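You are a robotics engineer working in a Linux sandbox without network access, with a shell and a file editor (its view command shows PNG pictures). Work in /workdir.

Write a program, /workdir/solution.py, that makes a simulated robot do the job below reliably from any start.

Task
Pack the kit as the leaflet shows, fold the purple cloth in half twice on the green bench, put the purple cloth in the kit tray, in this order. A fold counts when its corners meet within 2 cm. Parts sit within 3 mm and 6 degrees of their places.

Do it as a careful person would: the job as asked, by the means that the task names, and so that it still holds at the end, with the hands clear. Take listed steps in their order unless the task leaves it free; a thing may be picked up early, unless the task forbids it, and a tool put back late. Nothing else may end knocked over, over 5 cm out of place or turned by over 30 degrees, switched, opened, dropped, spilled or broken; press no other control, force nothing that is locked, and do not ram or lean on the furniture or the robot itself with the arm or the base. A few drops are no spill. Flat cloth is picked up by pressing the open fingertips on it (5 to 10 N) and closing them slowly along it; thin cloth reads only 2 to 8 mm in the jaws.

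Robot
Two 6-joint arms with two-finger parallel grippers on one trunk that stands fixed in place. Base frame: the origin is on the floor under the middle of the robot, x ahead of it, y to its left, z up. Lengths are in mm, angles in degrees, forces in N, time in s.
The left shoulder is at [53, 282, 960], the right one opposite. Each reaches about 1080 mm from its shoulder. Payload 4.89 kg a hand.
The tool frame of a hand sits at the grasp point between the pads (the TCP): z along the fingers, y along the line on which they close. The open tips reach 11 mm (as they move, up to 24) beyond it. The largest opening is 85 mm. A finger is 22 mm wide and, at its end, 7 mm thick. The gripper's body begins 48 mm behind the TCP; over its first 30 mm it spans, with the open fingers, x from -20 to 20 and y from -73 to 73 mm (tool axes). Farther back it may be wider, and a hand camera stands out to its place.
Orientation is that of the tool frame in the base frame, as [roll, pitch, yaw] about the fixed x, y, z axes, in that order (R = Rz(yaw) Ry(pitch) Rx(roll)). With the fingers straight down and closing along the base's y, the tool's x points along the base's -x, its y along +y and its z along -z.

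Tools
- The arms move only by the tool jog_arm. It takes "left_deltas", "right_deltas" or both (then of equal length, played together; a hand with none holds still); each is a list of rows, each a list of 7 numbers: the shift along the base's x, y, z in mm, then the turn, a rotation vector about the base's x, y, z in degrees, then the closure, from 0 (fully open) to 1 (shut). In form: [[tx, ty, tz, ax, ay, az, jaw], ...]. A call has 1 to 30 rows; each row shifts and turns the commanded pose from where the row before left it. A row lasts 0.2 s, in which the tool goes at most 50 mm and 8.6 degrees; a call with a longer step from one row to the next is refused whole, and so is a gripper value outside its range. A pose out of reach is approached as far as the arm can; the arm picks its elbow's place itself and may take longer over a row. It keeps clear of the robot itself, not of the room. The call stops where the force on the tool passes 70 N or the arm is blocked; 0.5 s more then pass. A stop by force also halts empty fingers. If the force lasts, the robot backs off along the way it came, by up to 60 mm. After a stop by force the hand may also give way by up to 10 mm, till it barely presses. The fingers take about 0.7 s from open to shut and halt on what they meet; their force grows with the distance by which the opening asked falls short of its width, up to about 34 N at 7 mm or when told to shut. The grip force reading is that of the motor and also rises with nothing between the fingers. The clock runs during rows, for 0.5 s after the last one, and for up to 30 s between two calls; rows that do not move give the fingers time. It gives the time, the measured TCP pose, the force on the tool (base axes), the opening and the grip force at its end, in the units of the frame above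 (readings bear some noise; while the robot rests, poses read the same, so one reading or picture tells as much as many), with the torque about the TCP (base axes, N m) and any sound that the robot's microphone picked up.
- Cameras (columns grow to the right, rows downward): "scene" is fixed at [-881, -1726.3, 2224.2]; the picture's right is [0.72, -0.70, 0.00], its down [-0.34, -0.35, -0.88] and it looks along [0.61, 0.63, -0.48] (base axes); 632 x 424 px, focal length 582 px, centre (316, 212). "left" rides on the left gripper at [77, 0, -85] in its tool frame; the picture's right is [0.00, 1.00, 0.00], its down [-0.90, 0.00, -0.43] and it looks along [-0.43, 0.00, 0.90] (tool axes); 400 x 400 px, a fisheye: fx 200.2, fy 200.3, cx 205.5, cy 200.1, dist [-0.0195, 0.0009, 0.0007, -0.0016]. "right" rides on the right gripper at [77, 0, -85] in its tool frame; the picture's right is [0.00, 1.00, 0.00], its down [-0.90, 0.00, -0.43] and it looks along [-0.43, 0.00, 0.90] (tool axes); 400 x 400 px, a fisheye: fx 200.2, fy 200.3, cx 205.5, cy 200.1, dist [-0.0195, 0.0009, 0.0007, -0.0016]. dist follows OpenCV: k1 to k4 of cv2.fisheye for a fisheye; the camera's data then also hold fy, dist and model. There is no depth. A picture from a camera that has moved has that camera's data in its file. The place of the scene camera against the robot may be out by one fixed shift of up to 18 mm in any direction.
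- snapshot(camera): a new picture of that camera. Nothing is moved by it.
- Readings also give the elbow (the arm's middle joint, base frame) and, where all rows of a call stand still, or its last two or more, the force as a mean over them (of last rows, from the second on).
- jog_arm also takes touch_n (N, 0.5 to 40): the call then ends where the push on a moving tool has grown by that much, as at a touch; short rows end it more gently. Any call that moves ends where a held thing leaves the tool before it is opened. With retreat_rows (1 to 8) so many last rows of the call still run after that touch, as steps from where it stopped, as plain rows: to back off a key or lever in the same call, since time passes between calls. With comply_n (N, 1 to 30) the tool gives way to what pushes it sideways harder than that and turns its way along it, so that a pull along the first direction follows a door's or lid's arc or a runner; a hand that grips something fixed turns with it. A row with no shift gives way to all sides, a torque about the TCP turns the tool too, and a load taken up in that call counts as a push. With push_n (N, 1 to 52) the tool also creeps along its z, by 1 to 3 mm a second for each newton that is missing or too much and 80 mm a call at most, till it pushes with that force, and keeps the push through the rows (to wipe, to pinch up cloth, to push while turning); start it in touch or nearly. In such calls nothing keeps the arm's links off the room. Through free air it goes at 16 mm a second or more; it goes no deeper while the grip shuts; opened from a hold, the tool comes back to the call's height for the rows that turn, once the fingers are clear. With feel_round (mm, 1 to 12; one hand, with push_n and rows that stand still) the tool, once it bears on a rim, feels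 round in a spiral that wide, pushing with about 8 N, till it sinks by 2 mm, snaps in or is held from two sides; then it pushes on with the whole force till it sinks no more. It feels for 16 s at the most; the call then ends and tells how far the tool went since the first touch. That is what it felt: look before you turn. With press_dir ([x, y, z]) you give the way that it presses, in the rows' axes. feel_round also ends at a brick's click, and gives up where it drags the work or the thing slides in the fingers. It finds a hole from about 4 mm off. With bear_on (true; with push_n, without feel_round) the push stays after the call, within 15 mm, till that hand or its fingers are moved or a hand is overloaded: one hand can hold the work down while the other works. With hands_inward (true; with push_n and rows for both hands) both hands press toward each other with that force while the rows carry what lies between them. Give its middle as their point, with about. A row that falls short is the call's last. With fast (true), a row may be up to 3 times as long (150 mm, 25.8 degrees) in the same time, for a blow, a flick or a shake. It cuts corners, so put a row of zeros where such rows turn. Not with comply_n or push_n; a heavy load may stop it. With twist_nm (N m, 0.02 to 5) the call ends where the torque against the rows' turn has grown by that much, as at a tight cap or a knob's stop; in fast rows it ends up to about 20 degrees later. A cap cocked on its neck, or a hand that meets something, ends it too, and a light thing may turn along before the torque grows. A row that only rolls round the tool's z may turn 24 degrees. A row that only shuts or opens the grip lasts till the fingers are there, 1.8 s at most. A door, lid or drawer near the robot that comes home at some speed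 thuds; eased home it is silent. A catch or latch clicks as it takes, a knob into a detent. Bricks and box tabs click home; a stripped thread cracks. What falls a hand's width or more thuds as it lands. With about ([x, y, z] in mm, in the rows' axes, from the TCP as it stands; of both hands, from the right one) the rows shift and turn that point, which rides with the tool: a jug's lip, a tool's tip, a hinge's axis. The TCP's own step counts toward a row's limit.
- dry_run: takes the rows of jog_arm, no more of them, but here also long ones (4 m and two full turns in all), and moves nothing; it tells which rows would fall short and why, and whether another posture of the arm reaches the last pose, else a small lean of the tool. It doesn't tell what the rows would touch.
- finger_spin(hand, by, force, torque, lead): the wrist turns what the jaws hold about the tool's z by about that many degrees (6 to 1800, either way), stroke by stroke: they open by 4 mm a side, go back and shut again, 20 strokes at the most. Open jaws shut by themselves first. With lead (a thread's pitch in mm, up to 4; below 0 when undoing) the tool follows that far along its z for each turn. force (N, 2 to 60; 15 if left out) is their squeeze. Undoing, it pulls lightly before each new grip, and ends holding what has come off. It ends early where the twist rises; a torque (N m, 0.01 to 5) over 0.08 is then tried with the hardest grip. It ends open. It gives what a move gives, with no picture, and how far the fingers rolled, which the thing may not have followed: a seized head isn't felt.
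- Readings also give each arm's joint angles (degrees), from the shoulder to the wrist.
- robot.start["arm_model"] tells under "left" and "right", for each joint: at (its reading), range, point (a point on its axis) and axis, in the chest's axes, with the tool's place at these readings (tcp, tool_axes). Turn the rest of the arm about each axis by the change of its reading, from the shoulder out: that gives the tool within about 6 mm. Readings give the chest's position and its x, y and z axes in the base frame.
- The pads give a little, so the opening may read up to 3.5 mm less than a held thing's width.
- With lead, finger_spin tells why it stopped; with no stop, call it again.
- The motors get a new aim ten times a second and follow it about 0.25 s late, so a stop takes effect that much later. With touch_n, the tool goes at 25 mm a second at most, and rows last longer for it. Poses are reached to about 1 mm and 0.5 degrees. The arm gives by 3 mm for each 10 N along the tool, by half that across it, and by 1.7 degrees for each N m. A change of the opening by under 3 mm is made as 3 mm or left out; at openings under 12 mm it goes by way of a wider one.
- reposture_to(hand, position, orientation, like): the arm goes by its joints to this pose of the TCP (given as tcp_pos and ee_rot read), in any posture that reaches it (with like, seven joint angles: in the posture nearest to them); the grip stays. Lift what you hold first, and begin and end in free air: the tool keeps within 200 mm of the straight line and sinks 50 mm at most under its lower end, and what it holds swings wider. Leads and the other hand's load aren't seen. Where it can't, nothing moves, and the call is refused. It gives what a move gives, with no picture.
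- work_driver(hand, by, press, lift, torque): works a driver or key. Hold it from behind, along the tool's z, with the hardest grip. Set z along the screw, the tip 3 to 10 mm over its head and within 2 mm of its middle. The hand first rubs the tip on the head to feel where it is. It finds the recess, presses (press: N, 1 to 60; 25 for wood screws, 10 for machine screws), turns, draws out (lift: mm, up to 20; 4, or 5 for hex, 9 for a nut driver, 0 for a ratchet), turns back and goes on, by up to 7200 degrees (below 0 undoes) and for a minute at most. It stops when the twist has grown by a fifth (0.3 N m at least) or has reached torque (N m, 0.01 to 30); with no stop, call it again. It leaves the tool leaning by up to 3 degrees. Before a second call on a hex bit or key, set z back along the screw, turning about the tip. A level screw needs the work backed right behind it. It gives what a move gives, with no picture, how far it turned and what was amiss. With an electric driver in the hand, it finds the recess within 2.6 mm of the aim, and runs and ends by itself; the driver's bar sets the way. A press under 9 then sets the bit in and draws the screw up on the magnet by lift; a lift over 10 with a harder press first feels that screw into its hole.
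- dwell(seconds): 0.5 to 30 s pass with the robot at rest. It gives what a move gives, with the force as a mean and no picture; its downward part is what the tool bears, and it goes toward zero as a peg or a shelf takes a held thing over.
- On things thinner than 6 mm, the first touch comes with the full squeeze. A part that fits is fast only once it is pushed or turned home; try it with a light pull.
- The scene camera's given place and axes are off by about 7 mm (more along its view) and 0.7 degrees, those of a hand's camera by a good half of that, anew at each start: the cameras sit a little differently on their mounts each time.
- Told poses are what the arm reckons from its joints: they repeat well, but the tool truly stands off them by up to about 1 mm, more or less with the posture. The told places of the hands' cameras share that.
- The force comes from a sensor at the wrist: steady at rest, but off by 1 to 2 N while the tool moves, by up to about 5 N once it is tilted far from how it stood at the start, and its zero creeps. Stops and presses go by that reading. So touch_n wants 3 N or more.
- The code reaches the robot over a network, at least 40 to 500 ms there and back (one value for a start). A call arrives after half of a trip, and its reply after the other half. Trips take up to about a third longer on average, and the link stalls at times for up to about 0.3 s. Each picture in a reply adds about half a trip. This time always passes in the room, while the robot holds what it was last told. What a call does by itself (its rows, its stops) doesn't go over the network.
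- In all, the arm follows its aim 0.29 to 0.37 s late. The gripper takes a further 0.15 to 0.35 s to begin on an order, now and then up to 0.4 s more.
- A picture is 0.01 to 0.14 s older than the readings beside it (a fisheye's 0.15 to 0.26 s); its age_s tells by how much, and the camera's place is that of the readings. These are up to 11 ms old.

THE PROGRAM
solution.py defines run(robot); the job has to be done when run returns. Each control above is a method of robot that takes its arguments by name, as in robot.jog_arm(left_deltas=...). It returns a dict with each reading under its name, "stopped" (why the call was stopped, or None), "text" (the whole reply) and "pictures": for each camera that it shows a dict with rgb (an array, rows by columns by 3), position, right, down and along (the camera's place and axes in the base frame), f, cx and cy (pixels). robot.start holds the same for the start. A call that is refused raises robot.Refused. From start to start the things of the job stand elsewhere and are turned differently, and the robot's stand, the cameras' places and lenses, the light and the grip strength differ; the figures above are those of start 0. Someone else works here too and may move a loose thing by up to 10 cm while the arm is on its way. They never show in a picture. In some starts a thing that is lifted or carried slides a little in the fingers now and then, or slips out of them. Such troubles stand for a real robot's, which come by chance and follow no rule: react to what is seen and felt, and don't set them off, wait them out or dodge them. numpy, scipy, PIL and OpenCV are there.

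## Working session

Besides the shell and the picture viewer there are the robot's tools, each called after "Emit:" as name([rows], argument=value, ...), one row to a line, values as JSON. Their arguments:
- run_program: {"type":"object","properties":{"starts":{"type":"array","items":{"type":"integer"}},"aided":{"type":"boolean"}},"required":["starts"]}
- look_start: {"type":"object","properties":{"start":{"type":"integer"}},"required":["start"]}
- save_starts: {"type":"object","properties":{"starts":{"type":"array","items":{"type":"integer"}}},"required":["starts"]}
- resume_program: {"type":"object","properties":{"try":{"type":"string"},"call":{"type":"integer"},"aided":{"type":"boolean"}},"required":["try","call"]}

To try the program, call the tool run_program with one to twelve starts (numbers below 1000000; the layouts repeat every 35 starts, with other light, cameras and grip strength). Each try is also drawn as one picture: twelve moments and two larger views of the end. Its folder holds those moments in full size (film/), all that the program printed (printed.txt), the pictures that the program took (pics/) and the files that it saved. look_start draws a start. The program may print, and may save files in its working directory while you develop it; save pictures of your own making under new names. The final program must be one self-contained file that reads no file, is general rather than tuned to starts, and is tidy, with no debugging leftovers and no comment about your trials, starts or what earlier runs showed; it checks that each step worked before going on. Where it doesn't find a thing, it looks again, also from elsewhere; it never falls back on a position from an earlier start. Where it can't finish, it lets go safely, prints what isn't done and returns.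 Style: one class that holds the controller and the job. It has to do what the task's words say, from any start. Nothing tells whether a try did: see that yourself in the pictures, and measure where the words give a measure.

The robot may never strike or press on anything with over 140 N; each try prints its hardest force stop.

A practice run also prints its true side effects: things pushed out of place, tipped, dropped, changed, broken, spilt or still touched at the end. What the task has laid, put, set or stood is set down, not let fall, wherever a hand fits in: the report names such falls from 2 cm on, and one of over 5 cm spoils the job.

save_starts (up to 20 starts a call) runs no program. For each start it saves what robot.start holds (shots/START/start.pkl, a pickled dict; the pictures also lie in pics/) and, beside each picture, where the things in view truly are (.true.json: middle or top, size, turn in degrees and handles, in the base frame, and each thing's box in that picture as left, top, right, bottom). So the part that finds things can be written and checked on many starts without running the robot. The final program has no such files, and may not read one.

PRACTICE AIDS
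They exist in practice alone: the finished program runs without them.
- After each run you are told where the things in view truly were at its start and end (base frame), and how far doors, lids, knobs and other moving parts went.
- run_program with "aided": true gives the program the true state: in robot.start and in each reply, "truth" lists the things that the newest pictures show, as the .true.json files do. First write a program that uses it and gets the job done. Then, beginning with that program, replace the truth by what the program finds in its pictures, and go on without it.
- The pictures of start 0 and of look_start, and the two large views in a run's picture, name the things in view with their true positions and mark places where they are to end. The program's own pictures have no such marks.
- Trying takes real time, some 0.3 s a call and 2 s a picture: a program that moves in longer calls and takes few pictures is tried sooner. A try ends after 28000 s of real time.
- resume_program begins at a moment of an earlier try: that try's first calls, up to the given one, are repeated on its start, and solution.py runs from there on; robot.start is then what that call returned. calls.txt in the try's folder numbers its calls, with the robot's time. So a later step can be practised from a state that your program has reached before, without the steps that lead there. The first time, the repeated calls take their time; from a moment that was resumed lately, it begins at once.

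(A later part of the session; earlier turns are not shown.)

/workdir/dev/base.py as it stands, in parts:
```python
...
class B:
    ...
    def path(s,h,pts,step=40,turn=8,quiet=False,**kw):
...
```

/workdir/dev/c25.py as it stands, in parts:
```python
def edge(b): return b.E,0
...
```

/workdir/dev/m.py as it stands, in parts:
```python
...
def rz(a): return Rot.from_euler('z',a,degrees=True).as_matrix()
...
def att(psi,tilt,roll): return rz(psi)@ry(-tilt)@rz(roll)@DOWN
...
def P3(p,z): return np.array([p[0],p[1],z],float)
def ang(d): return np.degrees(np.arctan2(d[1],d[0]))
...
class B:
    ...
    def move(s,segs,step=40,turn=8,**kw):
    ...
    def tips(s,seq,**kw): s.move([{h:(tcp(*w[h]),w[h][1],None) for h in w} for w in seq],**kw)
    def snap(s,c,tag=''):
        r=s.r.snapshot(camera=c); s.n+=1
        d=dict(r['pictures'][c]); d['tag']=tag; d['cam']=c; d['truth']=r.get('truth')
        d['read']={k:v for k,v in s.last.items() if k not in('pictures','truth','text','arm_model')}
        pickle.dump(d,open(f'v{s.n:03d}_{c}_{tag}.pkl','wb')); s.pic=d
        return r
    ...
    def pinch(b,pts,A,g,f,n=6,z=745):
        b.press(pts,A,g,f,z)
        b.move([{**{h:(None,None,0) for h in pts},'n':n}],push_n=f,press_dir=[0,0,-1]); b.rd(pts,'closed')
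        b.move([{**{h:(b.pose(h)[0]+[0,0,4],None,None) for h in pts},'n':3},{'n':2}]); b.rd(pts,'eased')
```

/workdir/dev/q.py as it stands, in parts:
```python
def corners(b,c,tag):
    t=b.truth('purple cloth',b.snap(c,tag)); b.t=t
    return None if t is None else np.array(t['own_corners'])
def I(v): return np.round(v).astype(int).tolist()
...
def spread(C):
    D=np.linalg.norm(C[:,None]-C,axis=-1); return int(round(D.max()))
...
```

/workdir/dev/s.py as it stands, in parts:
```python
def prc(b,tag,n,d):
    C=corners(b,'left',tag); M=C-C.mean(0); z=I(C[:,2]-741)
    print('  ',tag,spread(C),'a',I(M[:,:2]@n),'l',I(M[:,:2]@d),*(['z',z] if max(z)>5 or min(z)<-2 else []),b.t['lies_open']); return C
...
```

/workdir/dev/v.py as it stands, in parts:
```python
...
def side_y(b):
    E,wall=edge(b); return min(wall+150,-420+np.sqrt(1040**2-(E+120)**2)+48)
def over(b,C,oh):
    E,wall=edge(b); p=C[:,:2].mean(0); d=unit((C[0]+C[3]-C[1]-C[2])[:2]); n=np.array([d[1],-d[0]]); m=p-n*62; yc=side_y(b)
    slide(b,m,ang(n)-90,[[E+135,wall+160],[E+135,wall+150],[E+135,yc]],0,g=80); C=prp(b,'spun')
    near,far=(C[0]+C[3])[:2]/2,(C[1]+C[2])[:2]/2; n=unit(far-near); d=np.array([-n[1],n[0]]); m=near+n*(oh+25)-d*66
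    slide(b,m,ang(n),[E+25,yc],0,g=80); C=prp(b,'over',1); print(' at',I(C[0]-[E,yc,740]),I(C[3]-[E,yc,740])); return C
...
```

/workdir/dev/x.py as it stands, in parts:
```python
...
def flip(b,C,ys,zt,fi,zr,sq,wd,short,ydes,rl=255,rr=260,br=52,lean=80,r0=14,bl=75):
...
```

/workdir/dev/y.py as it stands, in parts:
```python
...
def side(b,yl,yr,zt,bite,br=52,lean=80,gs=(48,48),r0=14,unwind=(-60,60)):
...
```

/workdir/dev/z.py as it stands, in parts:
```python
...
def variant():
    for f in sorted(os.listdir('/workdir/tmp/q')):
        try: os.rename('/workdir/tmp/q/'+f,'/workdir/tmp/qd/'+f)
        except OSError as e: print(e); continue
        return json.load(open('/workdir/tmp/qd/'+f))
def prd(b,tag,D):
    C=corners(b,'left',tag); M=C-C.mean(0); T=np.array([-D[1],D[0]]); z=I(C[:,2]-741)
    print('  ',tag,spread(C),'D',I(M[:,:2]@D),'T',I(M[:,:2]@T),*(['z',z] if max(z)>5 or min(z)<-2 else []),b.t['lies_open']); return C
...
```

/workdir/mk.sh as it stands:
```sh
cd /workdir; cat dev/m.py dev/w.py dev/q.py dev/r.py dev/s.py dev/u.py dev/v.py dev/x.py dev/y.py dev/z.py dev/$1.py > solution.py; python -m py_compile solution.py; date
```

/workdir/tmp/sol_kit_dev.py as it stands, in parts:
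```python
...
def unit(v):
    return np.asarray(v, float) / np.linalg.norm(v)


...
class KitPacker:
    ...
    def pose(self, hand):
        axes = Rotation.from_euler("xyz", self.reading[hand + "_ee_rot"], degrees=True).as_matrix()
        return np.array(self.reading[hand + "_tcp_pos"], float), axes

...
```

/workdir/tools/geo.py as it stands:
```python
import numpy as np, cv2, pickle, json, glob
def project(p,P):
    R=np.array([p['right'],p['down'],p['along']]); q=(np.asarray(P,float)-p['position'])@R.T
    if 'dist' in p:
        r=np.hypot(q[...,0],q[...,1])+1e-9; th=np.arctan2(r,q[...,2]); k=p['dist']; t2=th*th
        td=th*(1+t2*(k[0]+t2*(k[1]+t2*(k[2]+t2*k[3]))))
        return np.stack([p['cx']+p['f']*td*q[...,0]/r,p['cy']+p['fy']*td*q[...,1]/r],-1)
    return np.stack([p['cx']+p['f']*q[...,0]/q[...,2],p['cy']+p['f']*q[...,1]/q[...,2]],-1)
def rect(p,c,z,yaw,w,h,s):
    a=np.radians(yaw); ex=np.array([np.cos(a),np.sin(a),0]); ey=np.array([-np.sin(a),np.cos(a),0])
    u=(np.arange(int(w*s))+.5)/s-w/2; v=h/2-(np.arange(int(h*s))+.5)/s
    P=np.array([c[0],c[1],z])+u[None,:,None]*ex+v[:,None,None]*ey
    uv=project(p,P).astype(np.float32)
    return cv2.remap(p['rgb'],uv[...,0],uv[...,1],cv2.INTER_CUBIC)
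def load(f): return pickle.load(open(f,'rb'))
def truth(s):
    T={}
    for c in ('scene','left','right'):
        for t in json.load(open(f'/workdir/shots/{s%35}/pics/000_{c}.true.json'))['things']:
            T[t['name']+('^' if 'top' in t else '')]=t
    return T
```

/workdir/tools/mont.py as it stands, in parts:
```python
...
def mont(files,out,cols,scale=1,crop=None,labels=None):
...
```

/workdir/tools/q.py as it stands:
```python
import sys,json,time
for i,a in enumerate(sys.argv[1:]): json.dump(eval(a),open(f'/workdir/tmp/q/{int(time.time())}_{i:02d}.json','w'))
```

View /workdir/tmp/a.png

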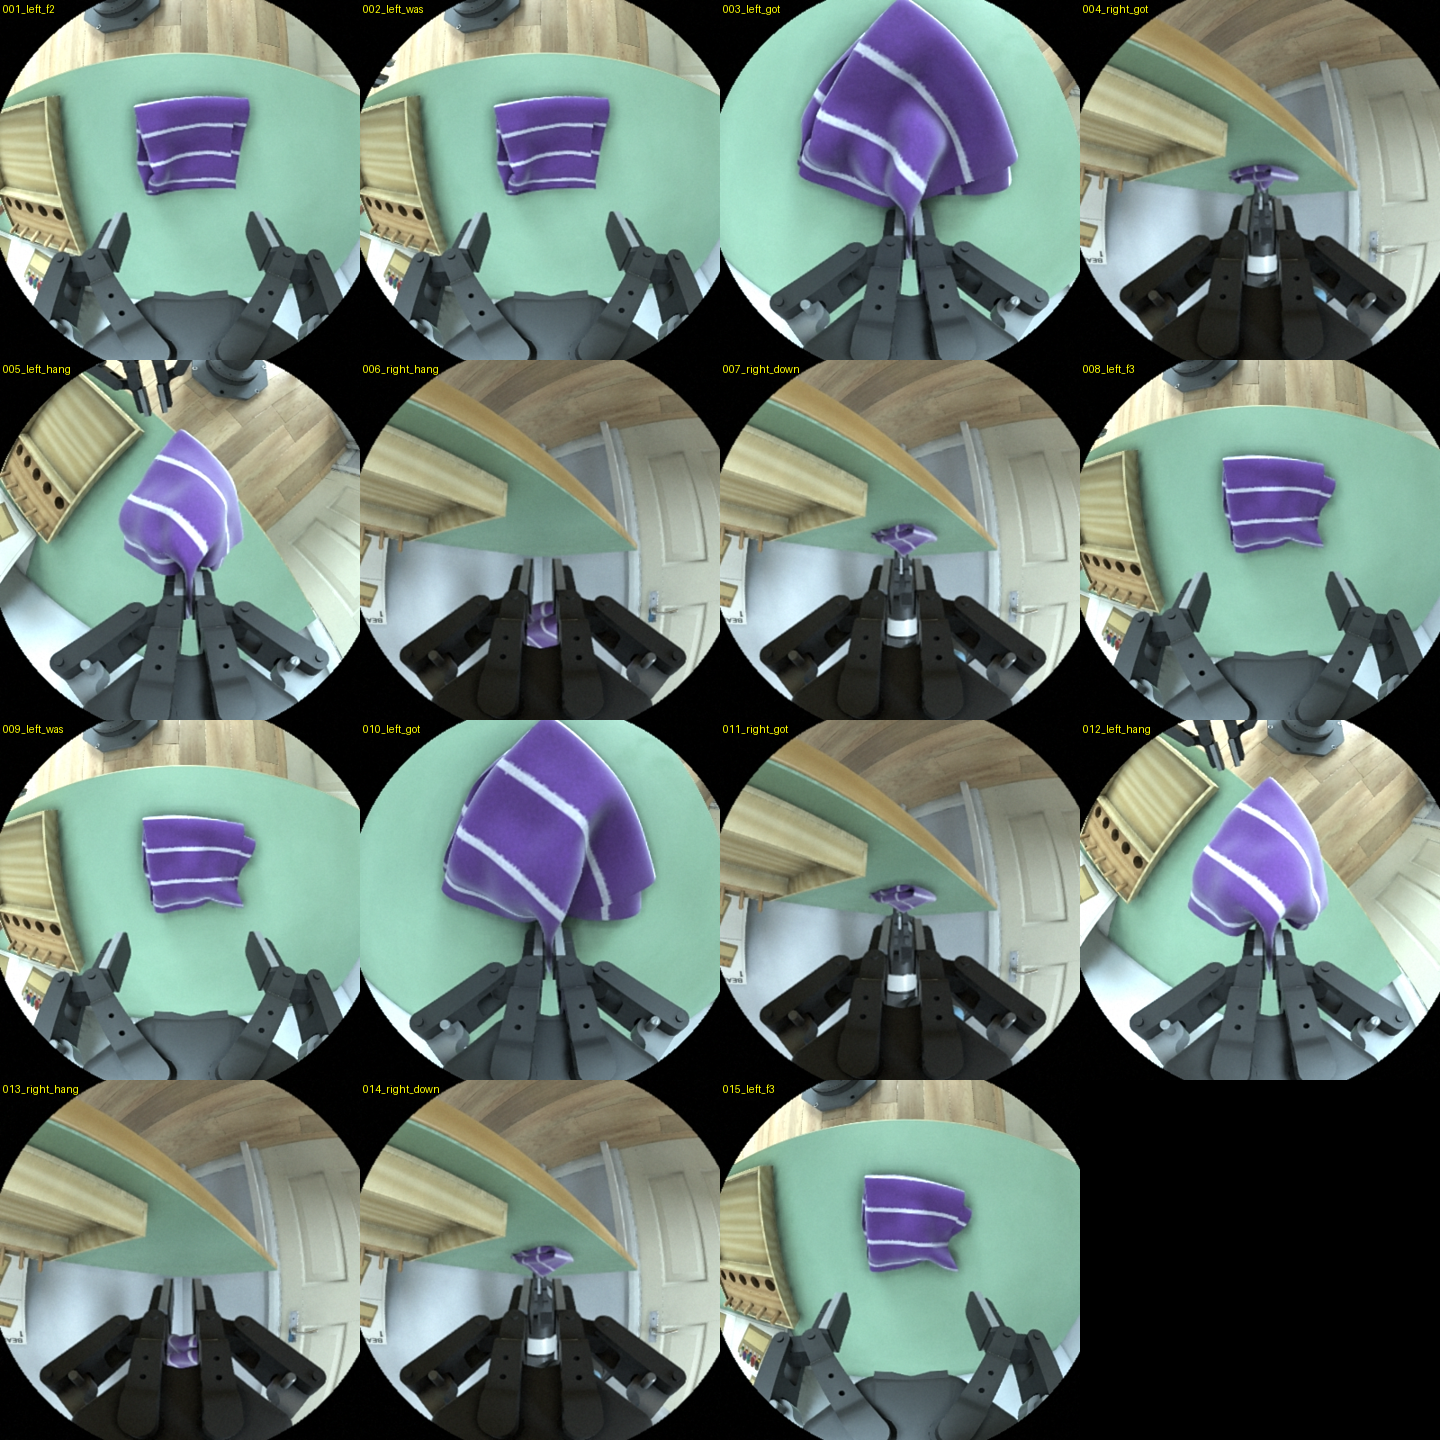

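```bash
cd /workdir; rm -f tmp/q/*; cat >> dev/z.py <<'EOF'
def gen(b,C,u,v,th,g,f=8,rel='press',drag=10):
    """u,v: inward from the four-corner point along x and y; th: closing direction, 0 = along x, 90 = along y, 45 = along the diagonal"""
    mid=np.array(b.t['centre'][:2]); K=np.array(b.t['corners'])[:,:2]; k=C[:,:2].mean(0); D=unit(k-mid)
    ex=rz(45)[:2,:2]@D; ey=rz(-45)[:2,:2]@D
    p=k-ex*u-ey*v; c=ex*np.cos(np.radians(th))+ey*np.sin(np.radians(th)); a=(ang(c)-90+135)%180-135; A=att(a,0,0); print('  GEN',u,v,th,g,f,rel,drag,end=''); 
    b.pinch({L:p},{L:A},g,f,n=max(6,g//7),z=748); print(' gap',b.last['left_finger_gap']); prd(b,'got',D); b.snap('right','got')
    r=np.linalg.norm(mid-p); W=unit(mid-p+1e-3)*min(1,r/30); Lh=r+80
    b.tips([{L:(P3(p+W*15,790),A)},{L:(P3(p+W*Lh*.8,765+Lh),A)}],step=12); C=prd(b,'hang',D); b.snap('right','hang')
    b.tips([{L:(P3(p+W*Lh*.8,745+Lh-15),A)},{L:(P3(p+W*Lh*.45,745+Lh*.62),A)},{L:(P3(p+W*5,775),A)},{L:(P3(p-W*drag,754),A)}],step=10); b.snap('right','down')
    if rel=='press':
        b.move([{L:(None,None,None),'n':5}],push_n=5,press_dir=[0,0,-1]); b.move([{L:(None,None,g),'n':10}],push_n=5,press_dir=[0,0,-1])
    else: b.move([{L:(None,None,40),'n':6}])
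    q=b.pose(L)[0]; b.move([{L:(q+[0,0,45],None,None)},{L:(P3(mid+[30,0],880),att(0,0,0),85)}],step=20); return prd(b,'f3',D)
def spy(b):
    m=b.t['centre']; b.move([{'right':([m[0]-190,m[1]-200,860],att(50,65,0),None)}])
EOF
cat > dev/c32.py <<'EOF'
def run(robot):
    b=B(robot); V=variant(); C=corners(b,L,'f2'); spy(b); prd(b,'was',unit(C[:,:2].mean(0)-b.t['centre'][:2]))
    for v in V:
        C=gen(b,C,*v)
        if spread(C)>24: break
EOF
sh mk.sh c32; python tools/q.py "[(65,65,90,85)]*2" "[(112,112,135,85,8,'press',40)]*2" "[(22,50,90,70)]*2"
```

```text
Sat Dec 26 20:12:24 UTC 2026
```

Emit:
resume_program(try="040_start21", call=45, aided=true)

```text
start 21: the program ran to its end; ended at 154 s after 18 calls; force stops 0; side effects: none; picture: runs/042_start21/film.png
truly, at the start (base frame, mm): kit tray middle [772.0, 56.0, 769.0], turned -94.0 degrees; short black spool middle [687.0, -272.0, 766.0], turned 71.0 degrees; short red spool middle [807.0, -346.0, 766.0], turned 11.0 degrees; short teal spool middle [834.0, -208.0, 766.0], turned 9.0 degrees; short purple spool middle [638.0, -180.0, 766.0], turned 80.0 degrees; short white spool middle [645.0, -344.0, 766.0], turned -116.0 degrees; yellow bead tube middle [753.0, -266.0, 768.0], turned -42.0 degrees; pink bead tube middle [795.0, -103.0, 768.0], turned -164.0 degrees; blue bead tube middle [888.0, -270.0, 768.0], turned 97.0 degrees; orange bead tube middle [848.0, -114.0, 768.0], turned 116.0 degrees; green bead tube middle [749.0, -113.0, 768.0], turned 20.0 degrees; purple cloth middle [789.0, 372.0, 741.0], its own corners [[635.0, 491.0, 741.0], [666.0, 233.0, 741.0], [929.0, 259.0, 741.0], [898.0, 516.0, 741.0]], 100% lying open; green bench top [875.0,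 260.0, 740.0], turned -90.0 degrees; kit tray top [713.0, 61.0, 745.0], turned -94.0 degrees
truly, at the end (base frame, mm): kit tray middle [772.0, 56.0, 769.0], turned -94.0 degrees; short black spool middle [687.0, -272.0, 766.0], turned 71.0 degrees; short red spool middle [807.0, -346.0, 766.0], turned 11.0 degrees; short teal spool middle [834.0, -208.0, 766.0], turned 9.0 degrees; short purple spool middle [638.0, -180.0, 766.0], turned 80.0 degrees; short white spool middle [645.0, -344.0, 766.0], turned -116.0 degrees; yellow bead tube middle [753.0, -266.0, 768.0], turned -42.0 degrees; pink bead tube middle [795.0, -103.0, 768.0], turned -164.0 degrees; blue bead tube middle [888.0, -270.0, 768.0], turned 97.0 degrees; orange bead tube middle [848.0, -114.0, 768.0], turned 116.0 degrees; green bead tube middle [749.0, -113.0, 768.0], turned 20.0 degrees; purple cloth middle [725.0, 365.0, 748.0], its own corners [[781.0, 436.0, 741.0], [751.0, 413.0, 741.0], [760.0, 418.0, 741.0], [785.0, 427.0, 741.0]], 25% lying open; green bench top [875.0, 260.0, 740.0], turned -90.0 degrees; kit tray top [713.0, 61.0, 745.0], turned -94.0 degrees
   was 12 D [7, -4, -3, 0] T [3, -1, -4, 2] 0.28
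  GEN 65 65 90 85 8 press 10 gap 3.9
   got 26 D [-4, 0, -1, 5] T [-18, 8, 4, 6] 0.16
   hang 39 D [14, -10, -11, 7] T [-9, 13, 8, -12] z [90, 69, 69, 79] 0.12
   f3 38 D [17, -20, -10, 13] T [0, 6, 3, -9] 0.25
```

Emit:
resume_program(try="040_start21", call=45, aided=true)

```text
start 21: the program ran to its end; ended at 154 s after 18 calls; force stops 0; side effects: none; picture: runs/043_start21/film.png
truly, at the start (base frame, mm): kit tray middle [772.0, 56.0, 769.0], turned -94.0 degrees; short black spool middle [687.0, -272.0, 766.0], turned 71.0 degrees; short red spool middle [807.0, -346.0, 766.0], turned 11.0 degrees; short teal spool middle [834.0, -208.0, 766.0], turned 9.0 degrees; short purple spool middle [638.0, -180.0, 766.0], turned 80.0 degrees; short white spool middle [645.0, -344.0, 766.0], turned -116.0 degrees; yellow bead tube middle [753.0, -266.0, 768.0], turned -42.0 degrees; pink bead tube middle [795.0, -103.0, 768.0], turned -164.0 degrees; blue bead tube middle [888.0, -270.0, 768.0], turned 97.0 degrees; orange bead tube middle [848.0, -114.0, 768.0], turned 116.0 degrees; green bead tube middle [749.0, -113.0, 768.0], turned 20.0 degrees; purple cloth middle [789.0, 372.0, 741.0], its own corners [[635.0, 491.0, 741.0], [666.0, 233.0, 741.0], [929.0, 259.0, 741.0], [898.0, 516.0, 741.0]], 100% lying open; green bench top [875.0, 260.0, 740.0], turned -90.0 degrees; kit tray top [713.0, 61.0, 745.0], turned -94.0 degrees
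truly, at the end (base frame, mm): kit tray middle [772.0, 56.0, 769.0], turned -94.0 degrees; short black spool middle [687.0, -272.0, 766.0], turned 71.0 degrees; short red spool middle [807.0, -346.0, 766.0], turned 11.0 degrees; short teal spool middle [834.0, -208.0, 766.0], turned 9.0 degrees; short purple spool middle [638.0, -180.0, 766.0], turned 80.0 degrees; short white spool middle [645.0, -344.0, 766.0], turned -116.0 degrees; yellow bead tube middle [753.0, -266.0, 768.0], turned -42.0 degrees; pink bead tube middle [795.0, -103.0, 768.0], turned -164.0 degrees; blue bead tube middle [888.0, -270.0, 768.0], turned 97.0 degrees; orange bead tube middle [848.0, -114.0, 768.0], turned 116.0 degrees; green bead tube middle [749.0, -113.0, 768.0], turned 20.0 degrees; purple cloth middle [694.0, 335.0, 749.0], its own corners [[754.0, 406.0, 741.0], [742.0, 391.0, 741.0], [755.0, 366.0, 741.0], [755.0, 401.0, 741.0]], 26% lying open; green bench top [875.0, 260.0, 740.0], turned -90.0 degrees; kit tray top [713.0, 61.0, 745.0], turned -94.0 degrees
   was 12 D [7, -4, -3, 0] T [3, -1, -4, 2] 0.28
  GEN 112 112 135 85 8 press 40STOP stopped in row 1 (left hand): the held thing left the tool; the commanded pose is now the 
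 gap 8.2
   got 14 D [7, -4, -3, 0] T [4, -2, -5, 3] 0.24
   hang 22 D [7, -14, 2, 5] T [4, 4, -9, 0] z [59, 50, 50, 54] 0.13
   f3 40 D [13, -7, -16, 10] T [9, 7, -20, 4] 0.26
```

Emit:
resume_program(try="040_start21", call=45, aided=true)

```text
start 21: the program ran to its end; ended at 158 s after 18 calls; force stops 0; side effects: none; picture: runs/044_start21/film.png
truly, at the start (base frame, mm): kit tray middle [772.0, 56.0, 769.0], turned -94.0 degrees; short black spool middle [687.0, -272.0, 766.0], turned 71.0 degrees; short red spool middle [807.0, -346.0, 766.0], turned 11.0 degrees; short teal spool middle [834.0, -208.0, 766.0], turned 9.0 degrees; short purple spool middle [638.0, -180.0, 766.0], turned 80.0 degrees; short white spool middle [645.0, -344.0, 766.0], turned -116.0 degrees; yellow bead tube middle [753.0, -266.0, 768.0], turned -42.0 degrees; pink bead tube middle [795.0, -103.0, 768.0], turned -164.0 degrees; blue bead tube middle [888.0, -270.0, 768.0], turned 97.0 degrees; orange bead tube middle [848.0, -114.0, 768.0], turned 116.0 degrees; green bead tube middle [749.0, -113.0, 768.0], turned 20.0 degrees; purple cloth middle [789.0, 372.0, 741.0], its own corners [[635.0, 491.0, 741.0], [666.0, 233.0, 741.0], [929.0, 259.0, 741.0], [898.0, 516.0, 741.0]], 100% lying open; green bench top [875.0, 260.0, 740.0], turned -90.0 degrees; kit tray top [713.0, 61.0, 745.0], turned -94.0 degrees
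truly, at the end (base frame, mm): kit tray middle [772.0, 56.0, 769.0], turned -94.0 degrees; short black spool middle [687.0, -272.0, 766.0], turned 71.0 degrees; short red spool middle [807.0, -346.0, 766.0], turned 11.0 degrees; short teal spool middle [834.0, -208.0, 766.0], turned 9.0 degrees; short purple spool middle [638.0, -180.0, 766.0], turned 80.0 degrees; short white spool middle [645.0, -344.0, 766.0], turned -116.0 degrees; yellow bead tube middle [753.0, -266.0, 768.0], turned -42.0 degrees; pink bead tube middle [795.0, -103.0, 768.0], turned -164.0 degrees; blue bead tube middle [888.0, -270.0, 768.0], turned 97.0 degrees; orange bead tube middle [848.0, -114.0, 768.0], turned 116.0 degrees; green bead tube middle [749.0, -113.0, 768.0], turned 20.0 degrees; purple cloth middle [728.0, 372.0, 750.0], its own corners [[777.0, 453.0, 741.0], [740.0, 407.0, 740.0], [776.0, 424.0, 741.0], [776.0, 442.0, 741.0]], 25% lying open; green bench top [875.0, 260.0, 740.0], turned -90.0 degrees; kit tray top [713.0, 61.0, 745.0], turned -94.0 degrees
   was 12 D [7, -4, -3, 0] T [3, -1, -4, 2] 0.28
  GEN 22 50 90 70 8 press 10 gap 9.0
   got 13 D [3, -2, 0, -1] T [6, -3, -6, 4] 0.21
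   hang 14 D [6, -3, -5, 2] T [1, 1, -2, 0] z [128, 119, 119, 129] 0.15
   f3 59 D [22, -37, 1, 14] T [8, 3, -12, 1] 0.25
```

```bash
cd /workdir; cat > tools/vb.py <<'EOF'
import sys,glob; sys.path[:0]=['/workdir/tools']
from geo import *; from mont import mont
# vb.py size cols run_start,... [tags]: zoom on the cloth in every picture, corners marked
ims=[];labs=[]; h=int(sys.argv[1])//2
for s in sys.argv[3].split(','):
    for f in sorted(glob.glob(f'/workdir/runs/{s}/v*.pkl')):
        if sys.argv[4:] and not any(t in f.split('/')[-1] for t in sys.argv[4:]): continue
        p=load(f); t=[t for t in p['truth'] or [] if t['name']=='purple cloth']; labs.append(s[:3]+s[9:]+' '+f.split('/')[-1][5:-4])
        if not t: ims.append(cv2.resize(p['rgb'],(240,240))); continue
        C=np.array(t[0]['own_corners']); uv=project(p,C); c=project(p,np.array(t[0]['centre']))*.7+uv.mean(0)*.3
        k=np.clip(200*h/np.linalg.norm(np.array(t[0]['centre'])-p['position']),30,200); k=120/k
        M=np.array([[k,0,120-c[0]*k],[0,k,120-c[1]*k]]); im=cv2.warpAffine(p['rgb'],M,(240,240),flags=cv2.INTER_CUBIC)
        for q,col in zip(uv,((255,0,0),(0,255,0),(0,255,255),(255,255,0))): cv2.circle(im,tuple(int(v) for v in M@[*q,1]),2,col,-1)
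        ims.append(np.ascontiguousarray(im[::-1,::-1]) if p['cam']=='right' else im)
mont(ims,'/workdir/tmp/a.png',int(sys.argv[2]),1,labels=labs)
EOF
python tools/vb.py 220 6 042_start21,043_start21,044_start21 got hang down f3
```

```text
(no output)
```

View /workdir/tmp/a.png

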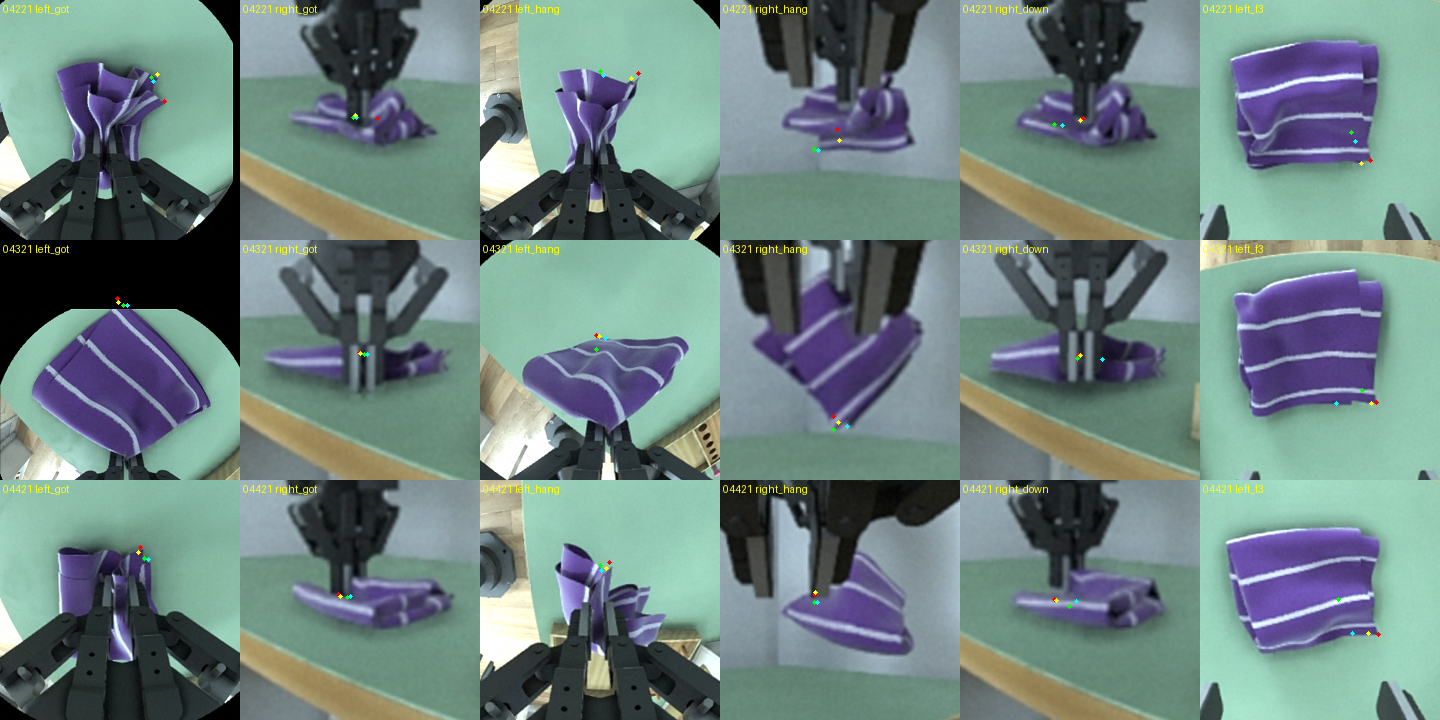

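```bash
cd /workdir; rm -f tmp/q/*; cat >> dev/z.py <<'EOF'
def gen(b,C,u,v,th,g,f=8,rel=30,over=15,hz=35,zl=8):
    mid=np.array(b.t['centre'][:2]); k=C[:,:2].mean(0); D=unit(k-mid)
    ex=rz(45)[:2,:2]@D; ey=rz(-45)[:2,:2]@D
    p=k-ex*u-ey*v; c=ex*np.cos(np.radians(th))+ey*np.sin(np.radians(th)); a=(ang(c)-90+135)%180-135; A=att(a,0,0); print('  GEN',u,v,th,g,f,rel,over,hz,zl,end=''); 
    b.pinch({L:p},{L:A},g,f,n=max(6,g//7),z=748); print(' gap',b.last['left_finger_gap'],end=''); print(' got',spread(corners(b,L,'got')),end='')
    r=np.linalg.norm(mid-p); W=unit(mid-p+1e-3); Lh=r+80
    b.tips([{L:(P3(p+W*15,790),A)},{L:(P3(p+W*Lh*.6,765+Lh),A)}],step=12); C=prd(b,'hang',D); b.snap('right','hang')
    if u>90: seq=[(Lh*.9,Lh+10),(Lh*.6,Lh-40),(Lh*.2,Lh*.45),(-15,25),(-over,zl)]; o=-W
    else: seq=[(Lh*.6,Lh-35),(Lh*.3,Lh*.55),(-over,hz),(0,zl)]
    b.tips([{L:(P3(p+W*x,741+z),A)} for x,z in seq],step=10); b.snap('right','down'); prd(b,'down',D)
    if rel=='press':
        b.move([{L:(None,None,None),'n':5}],push_n=3,press_dir=[0,0,-1]); b.move([{L:(None,None,g),'n':10}],push_n=3,press_dir=[0,0,-1])
    else: b.move([{L:(None,None,rel),'n':6}])
    q=b.pose(L)[0]; b.move([{L:(q+[0,0,45],None,None)},{L:(P3(mid+[30,0],880),att(0,0,0),85)}],step=20); return prd(b,'f3',D)
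def fold2s(b,C,oh=65,bite=26,sq=12,wd=(10,24,6),short=14,gs=(48,66),dy=22):
    E,wall=edge(b); zr=45 if side_y(b)-40-wall<90 else 20
    C=over(b,C,oh); k=(C[0]+C[3])/2; zt=min(k[2]+11,688); ys,C=side(b,k[1],k[1]-132,zt,bite,gs=gs)
    flip(b,C,ys,zt,[1,2],zr,sq,wd,short,lambda C:dict.fromkeys(H,(C[1:3,0].mean()-short,C[1:3,1].mean()-dy-ys['left']))); return prc(b,'f2',X,Y)
import builtins
def quiet(f,*a,**k):
    global print
    print=lambda *a,**k:builtins.print(*a,**k) if any('STOP' in str(x) or 'REACH' in str(x) for x in a) else None
    try: return f(*a,**k)
    finally: print=builtins.print
EOF
cat > dev/c33.py <<'EOF'
def run(robot):
    b=B(robot); V=variant(); C=quiet(fold1,b,dx=(6,-1.5)); print('f1',I((C[0]-C[3])[:2]),I((C[1]-C[2])[:2]),end=''); C=quiet(fold2s,b,C); spy(b); prd(b,'f2',unit(C[:,:2].mean(0)-b.t['centre'][:2]))
    for v in V:
        if spread(C)>27: break
        C=gen(b,C,*v)
EOF
sh mk.sh c33; python tools/q.py "[(22,50,90,70)]*3" "[(22,50,90,70,8,50,20,40,12)]*3" "[(18,38,90,50)]*3" "[(18,38,90,50,8,'press')]*3" "[(50,22,0,70)]*3" "[(38,18,0,50)]*3" "[(10,10,135,60,8,30,5,25,6)]*3" "[(13,13,135,60,8,30,5,25,6)]*3" "[(112,112,135,85,8,30,40)]*3" "[(112,112,135,85,8,30,60)]*3" "[(30,56,90,85)]*3" "[(14,42,90,60)]*3"
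```

```text
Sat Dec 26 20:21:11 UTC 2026
```

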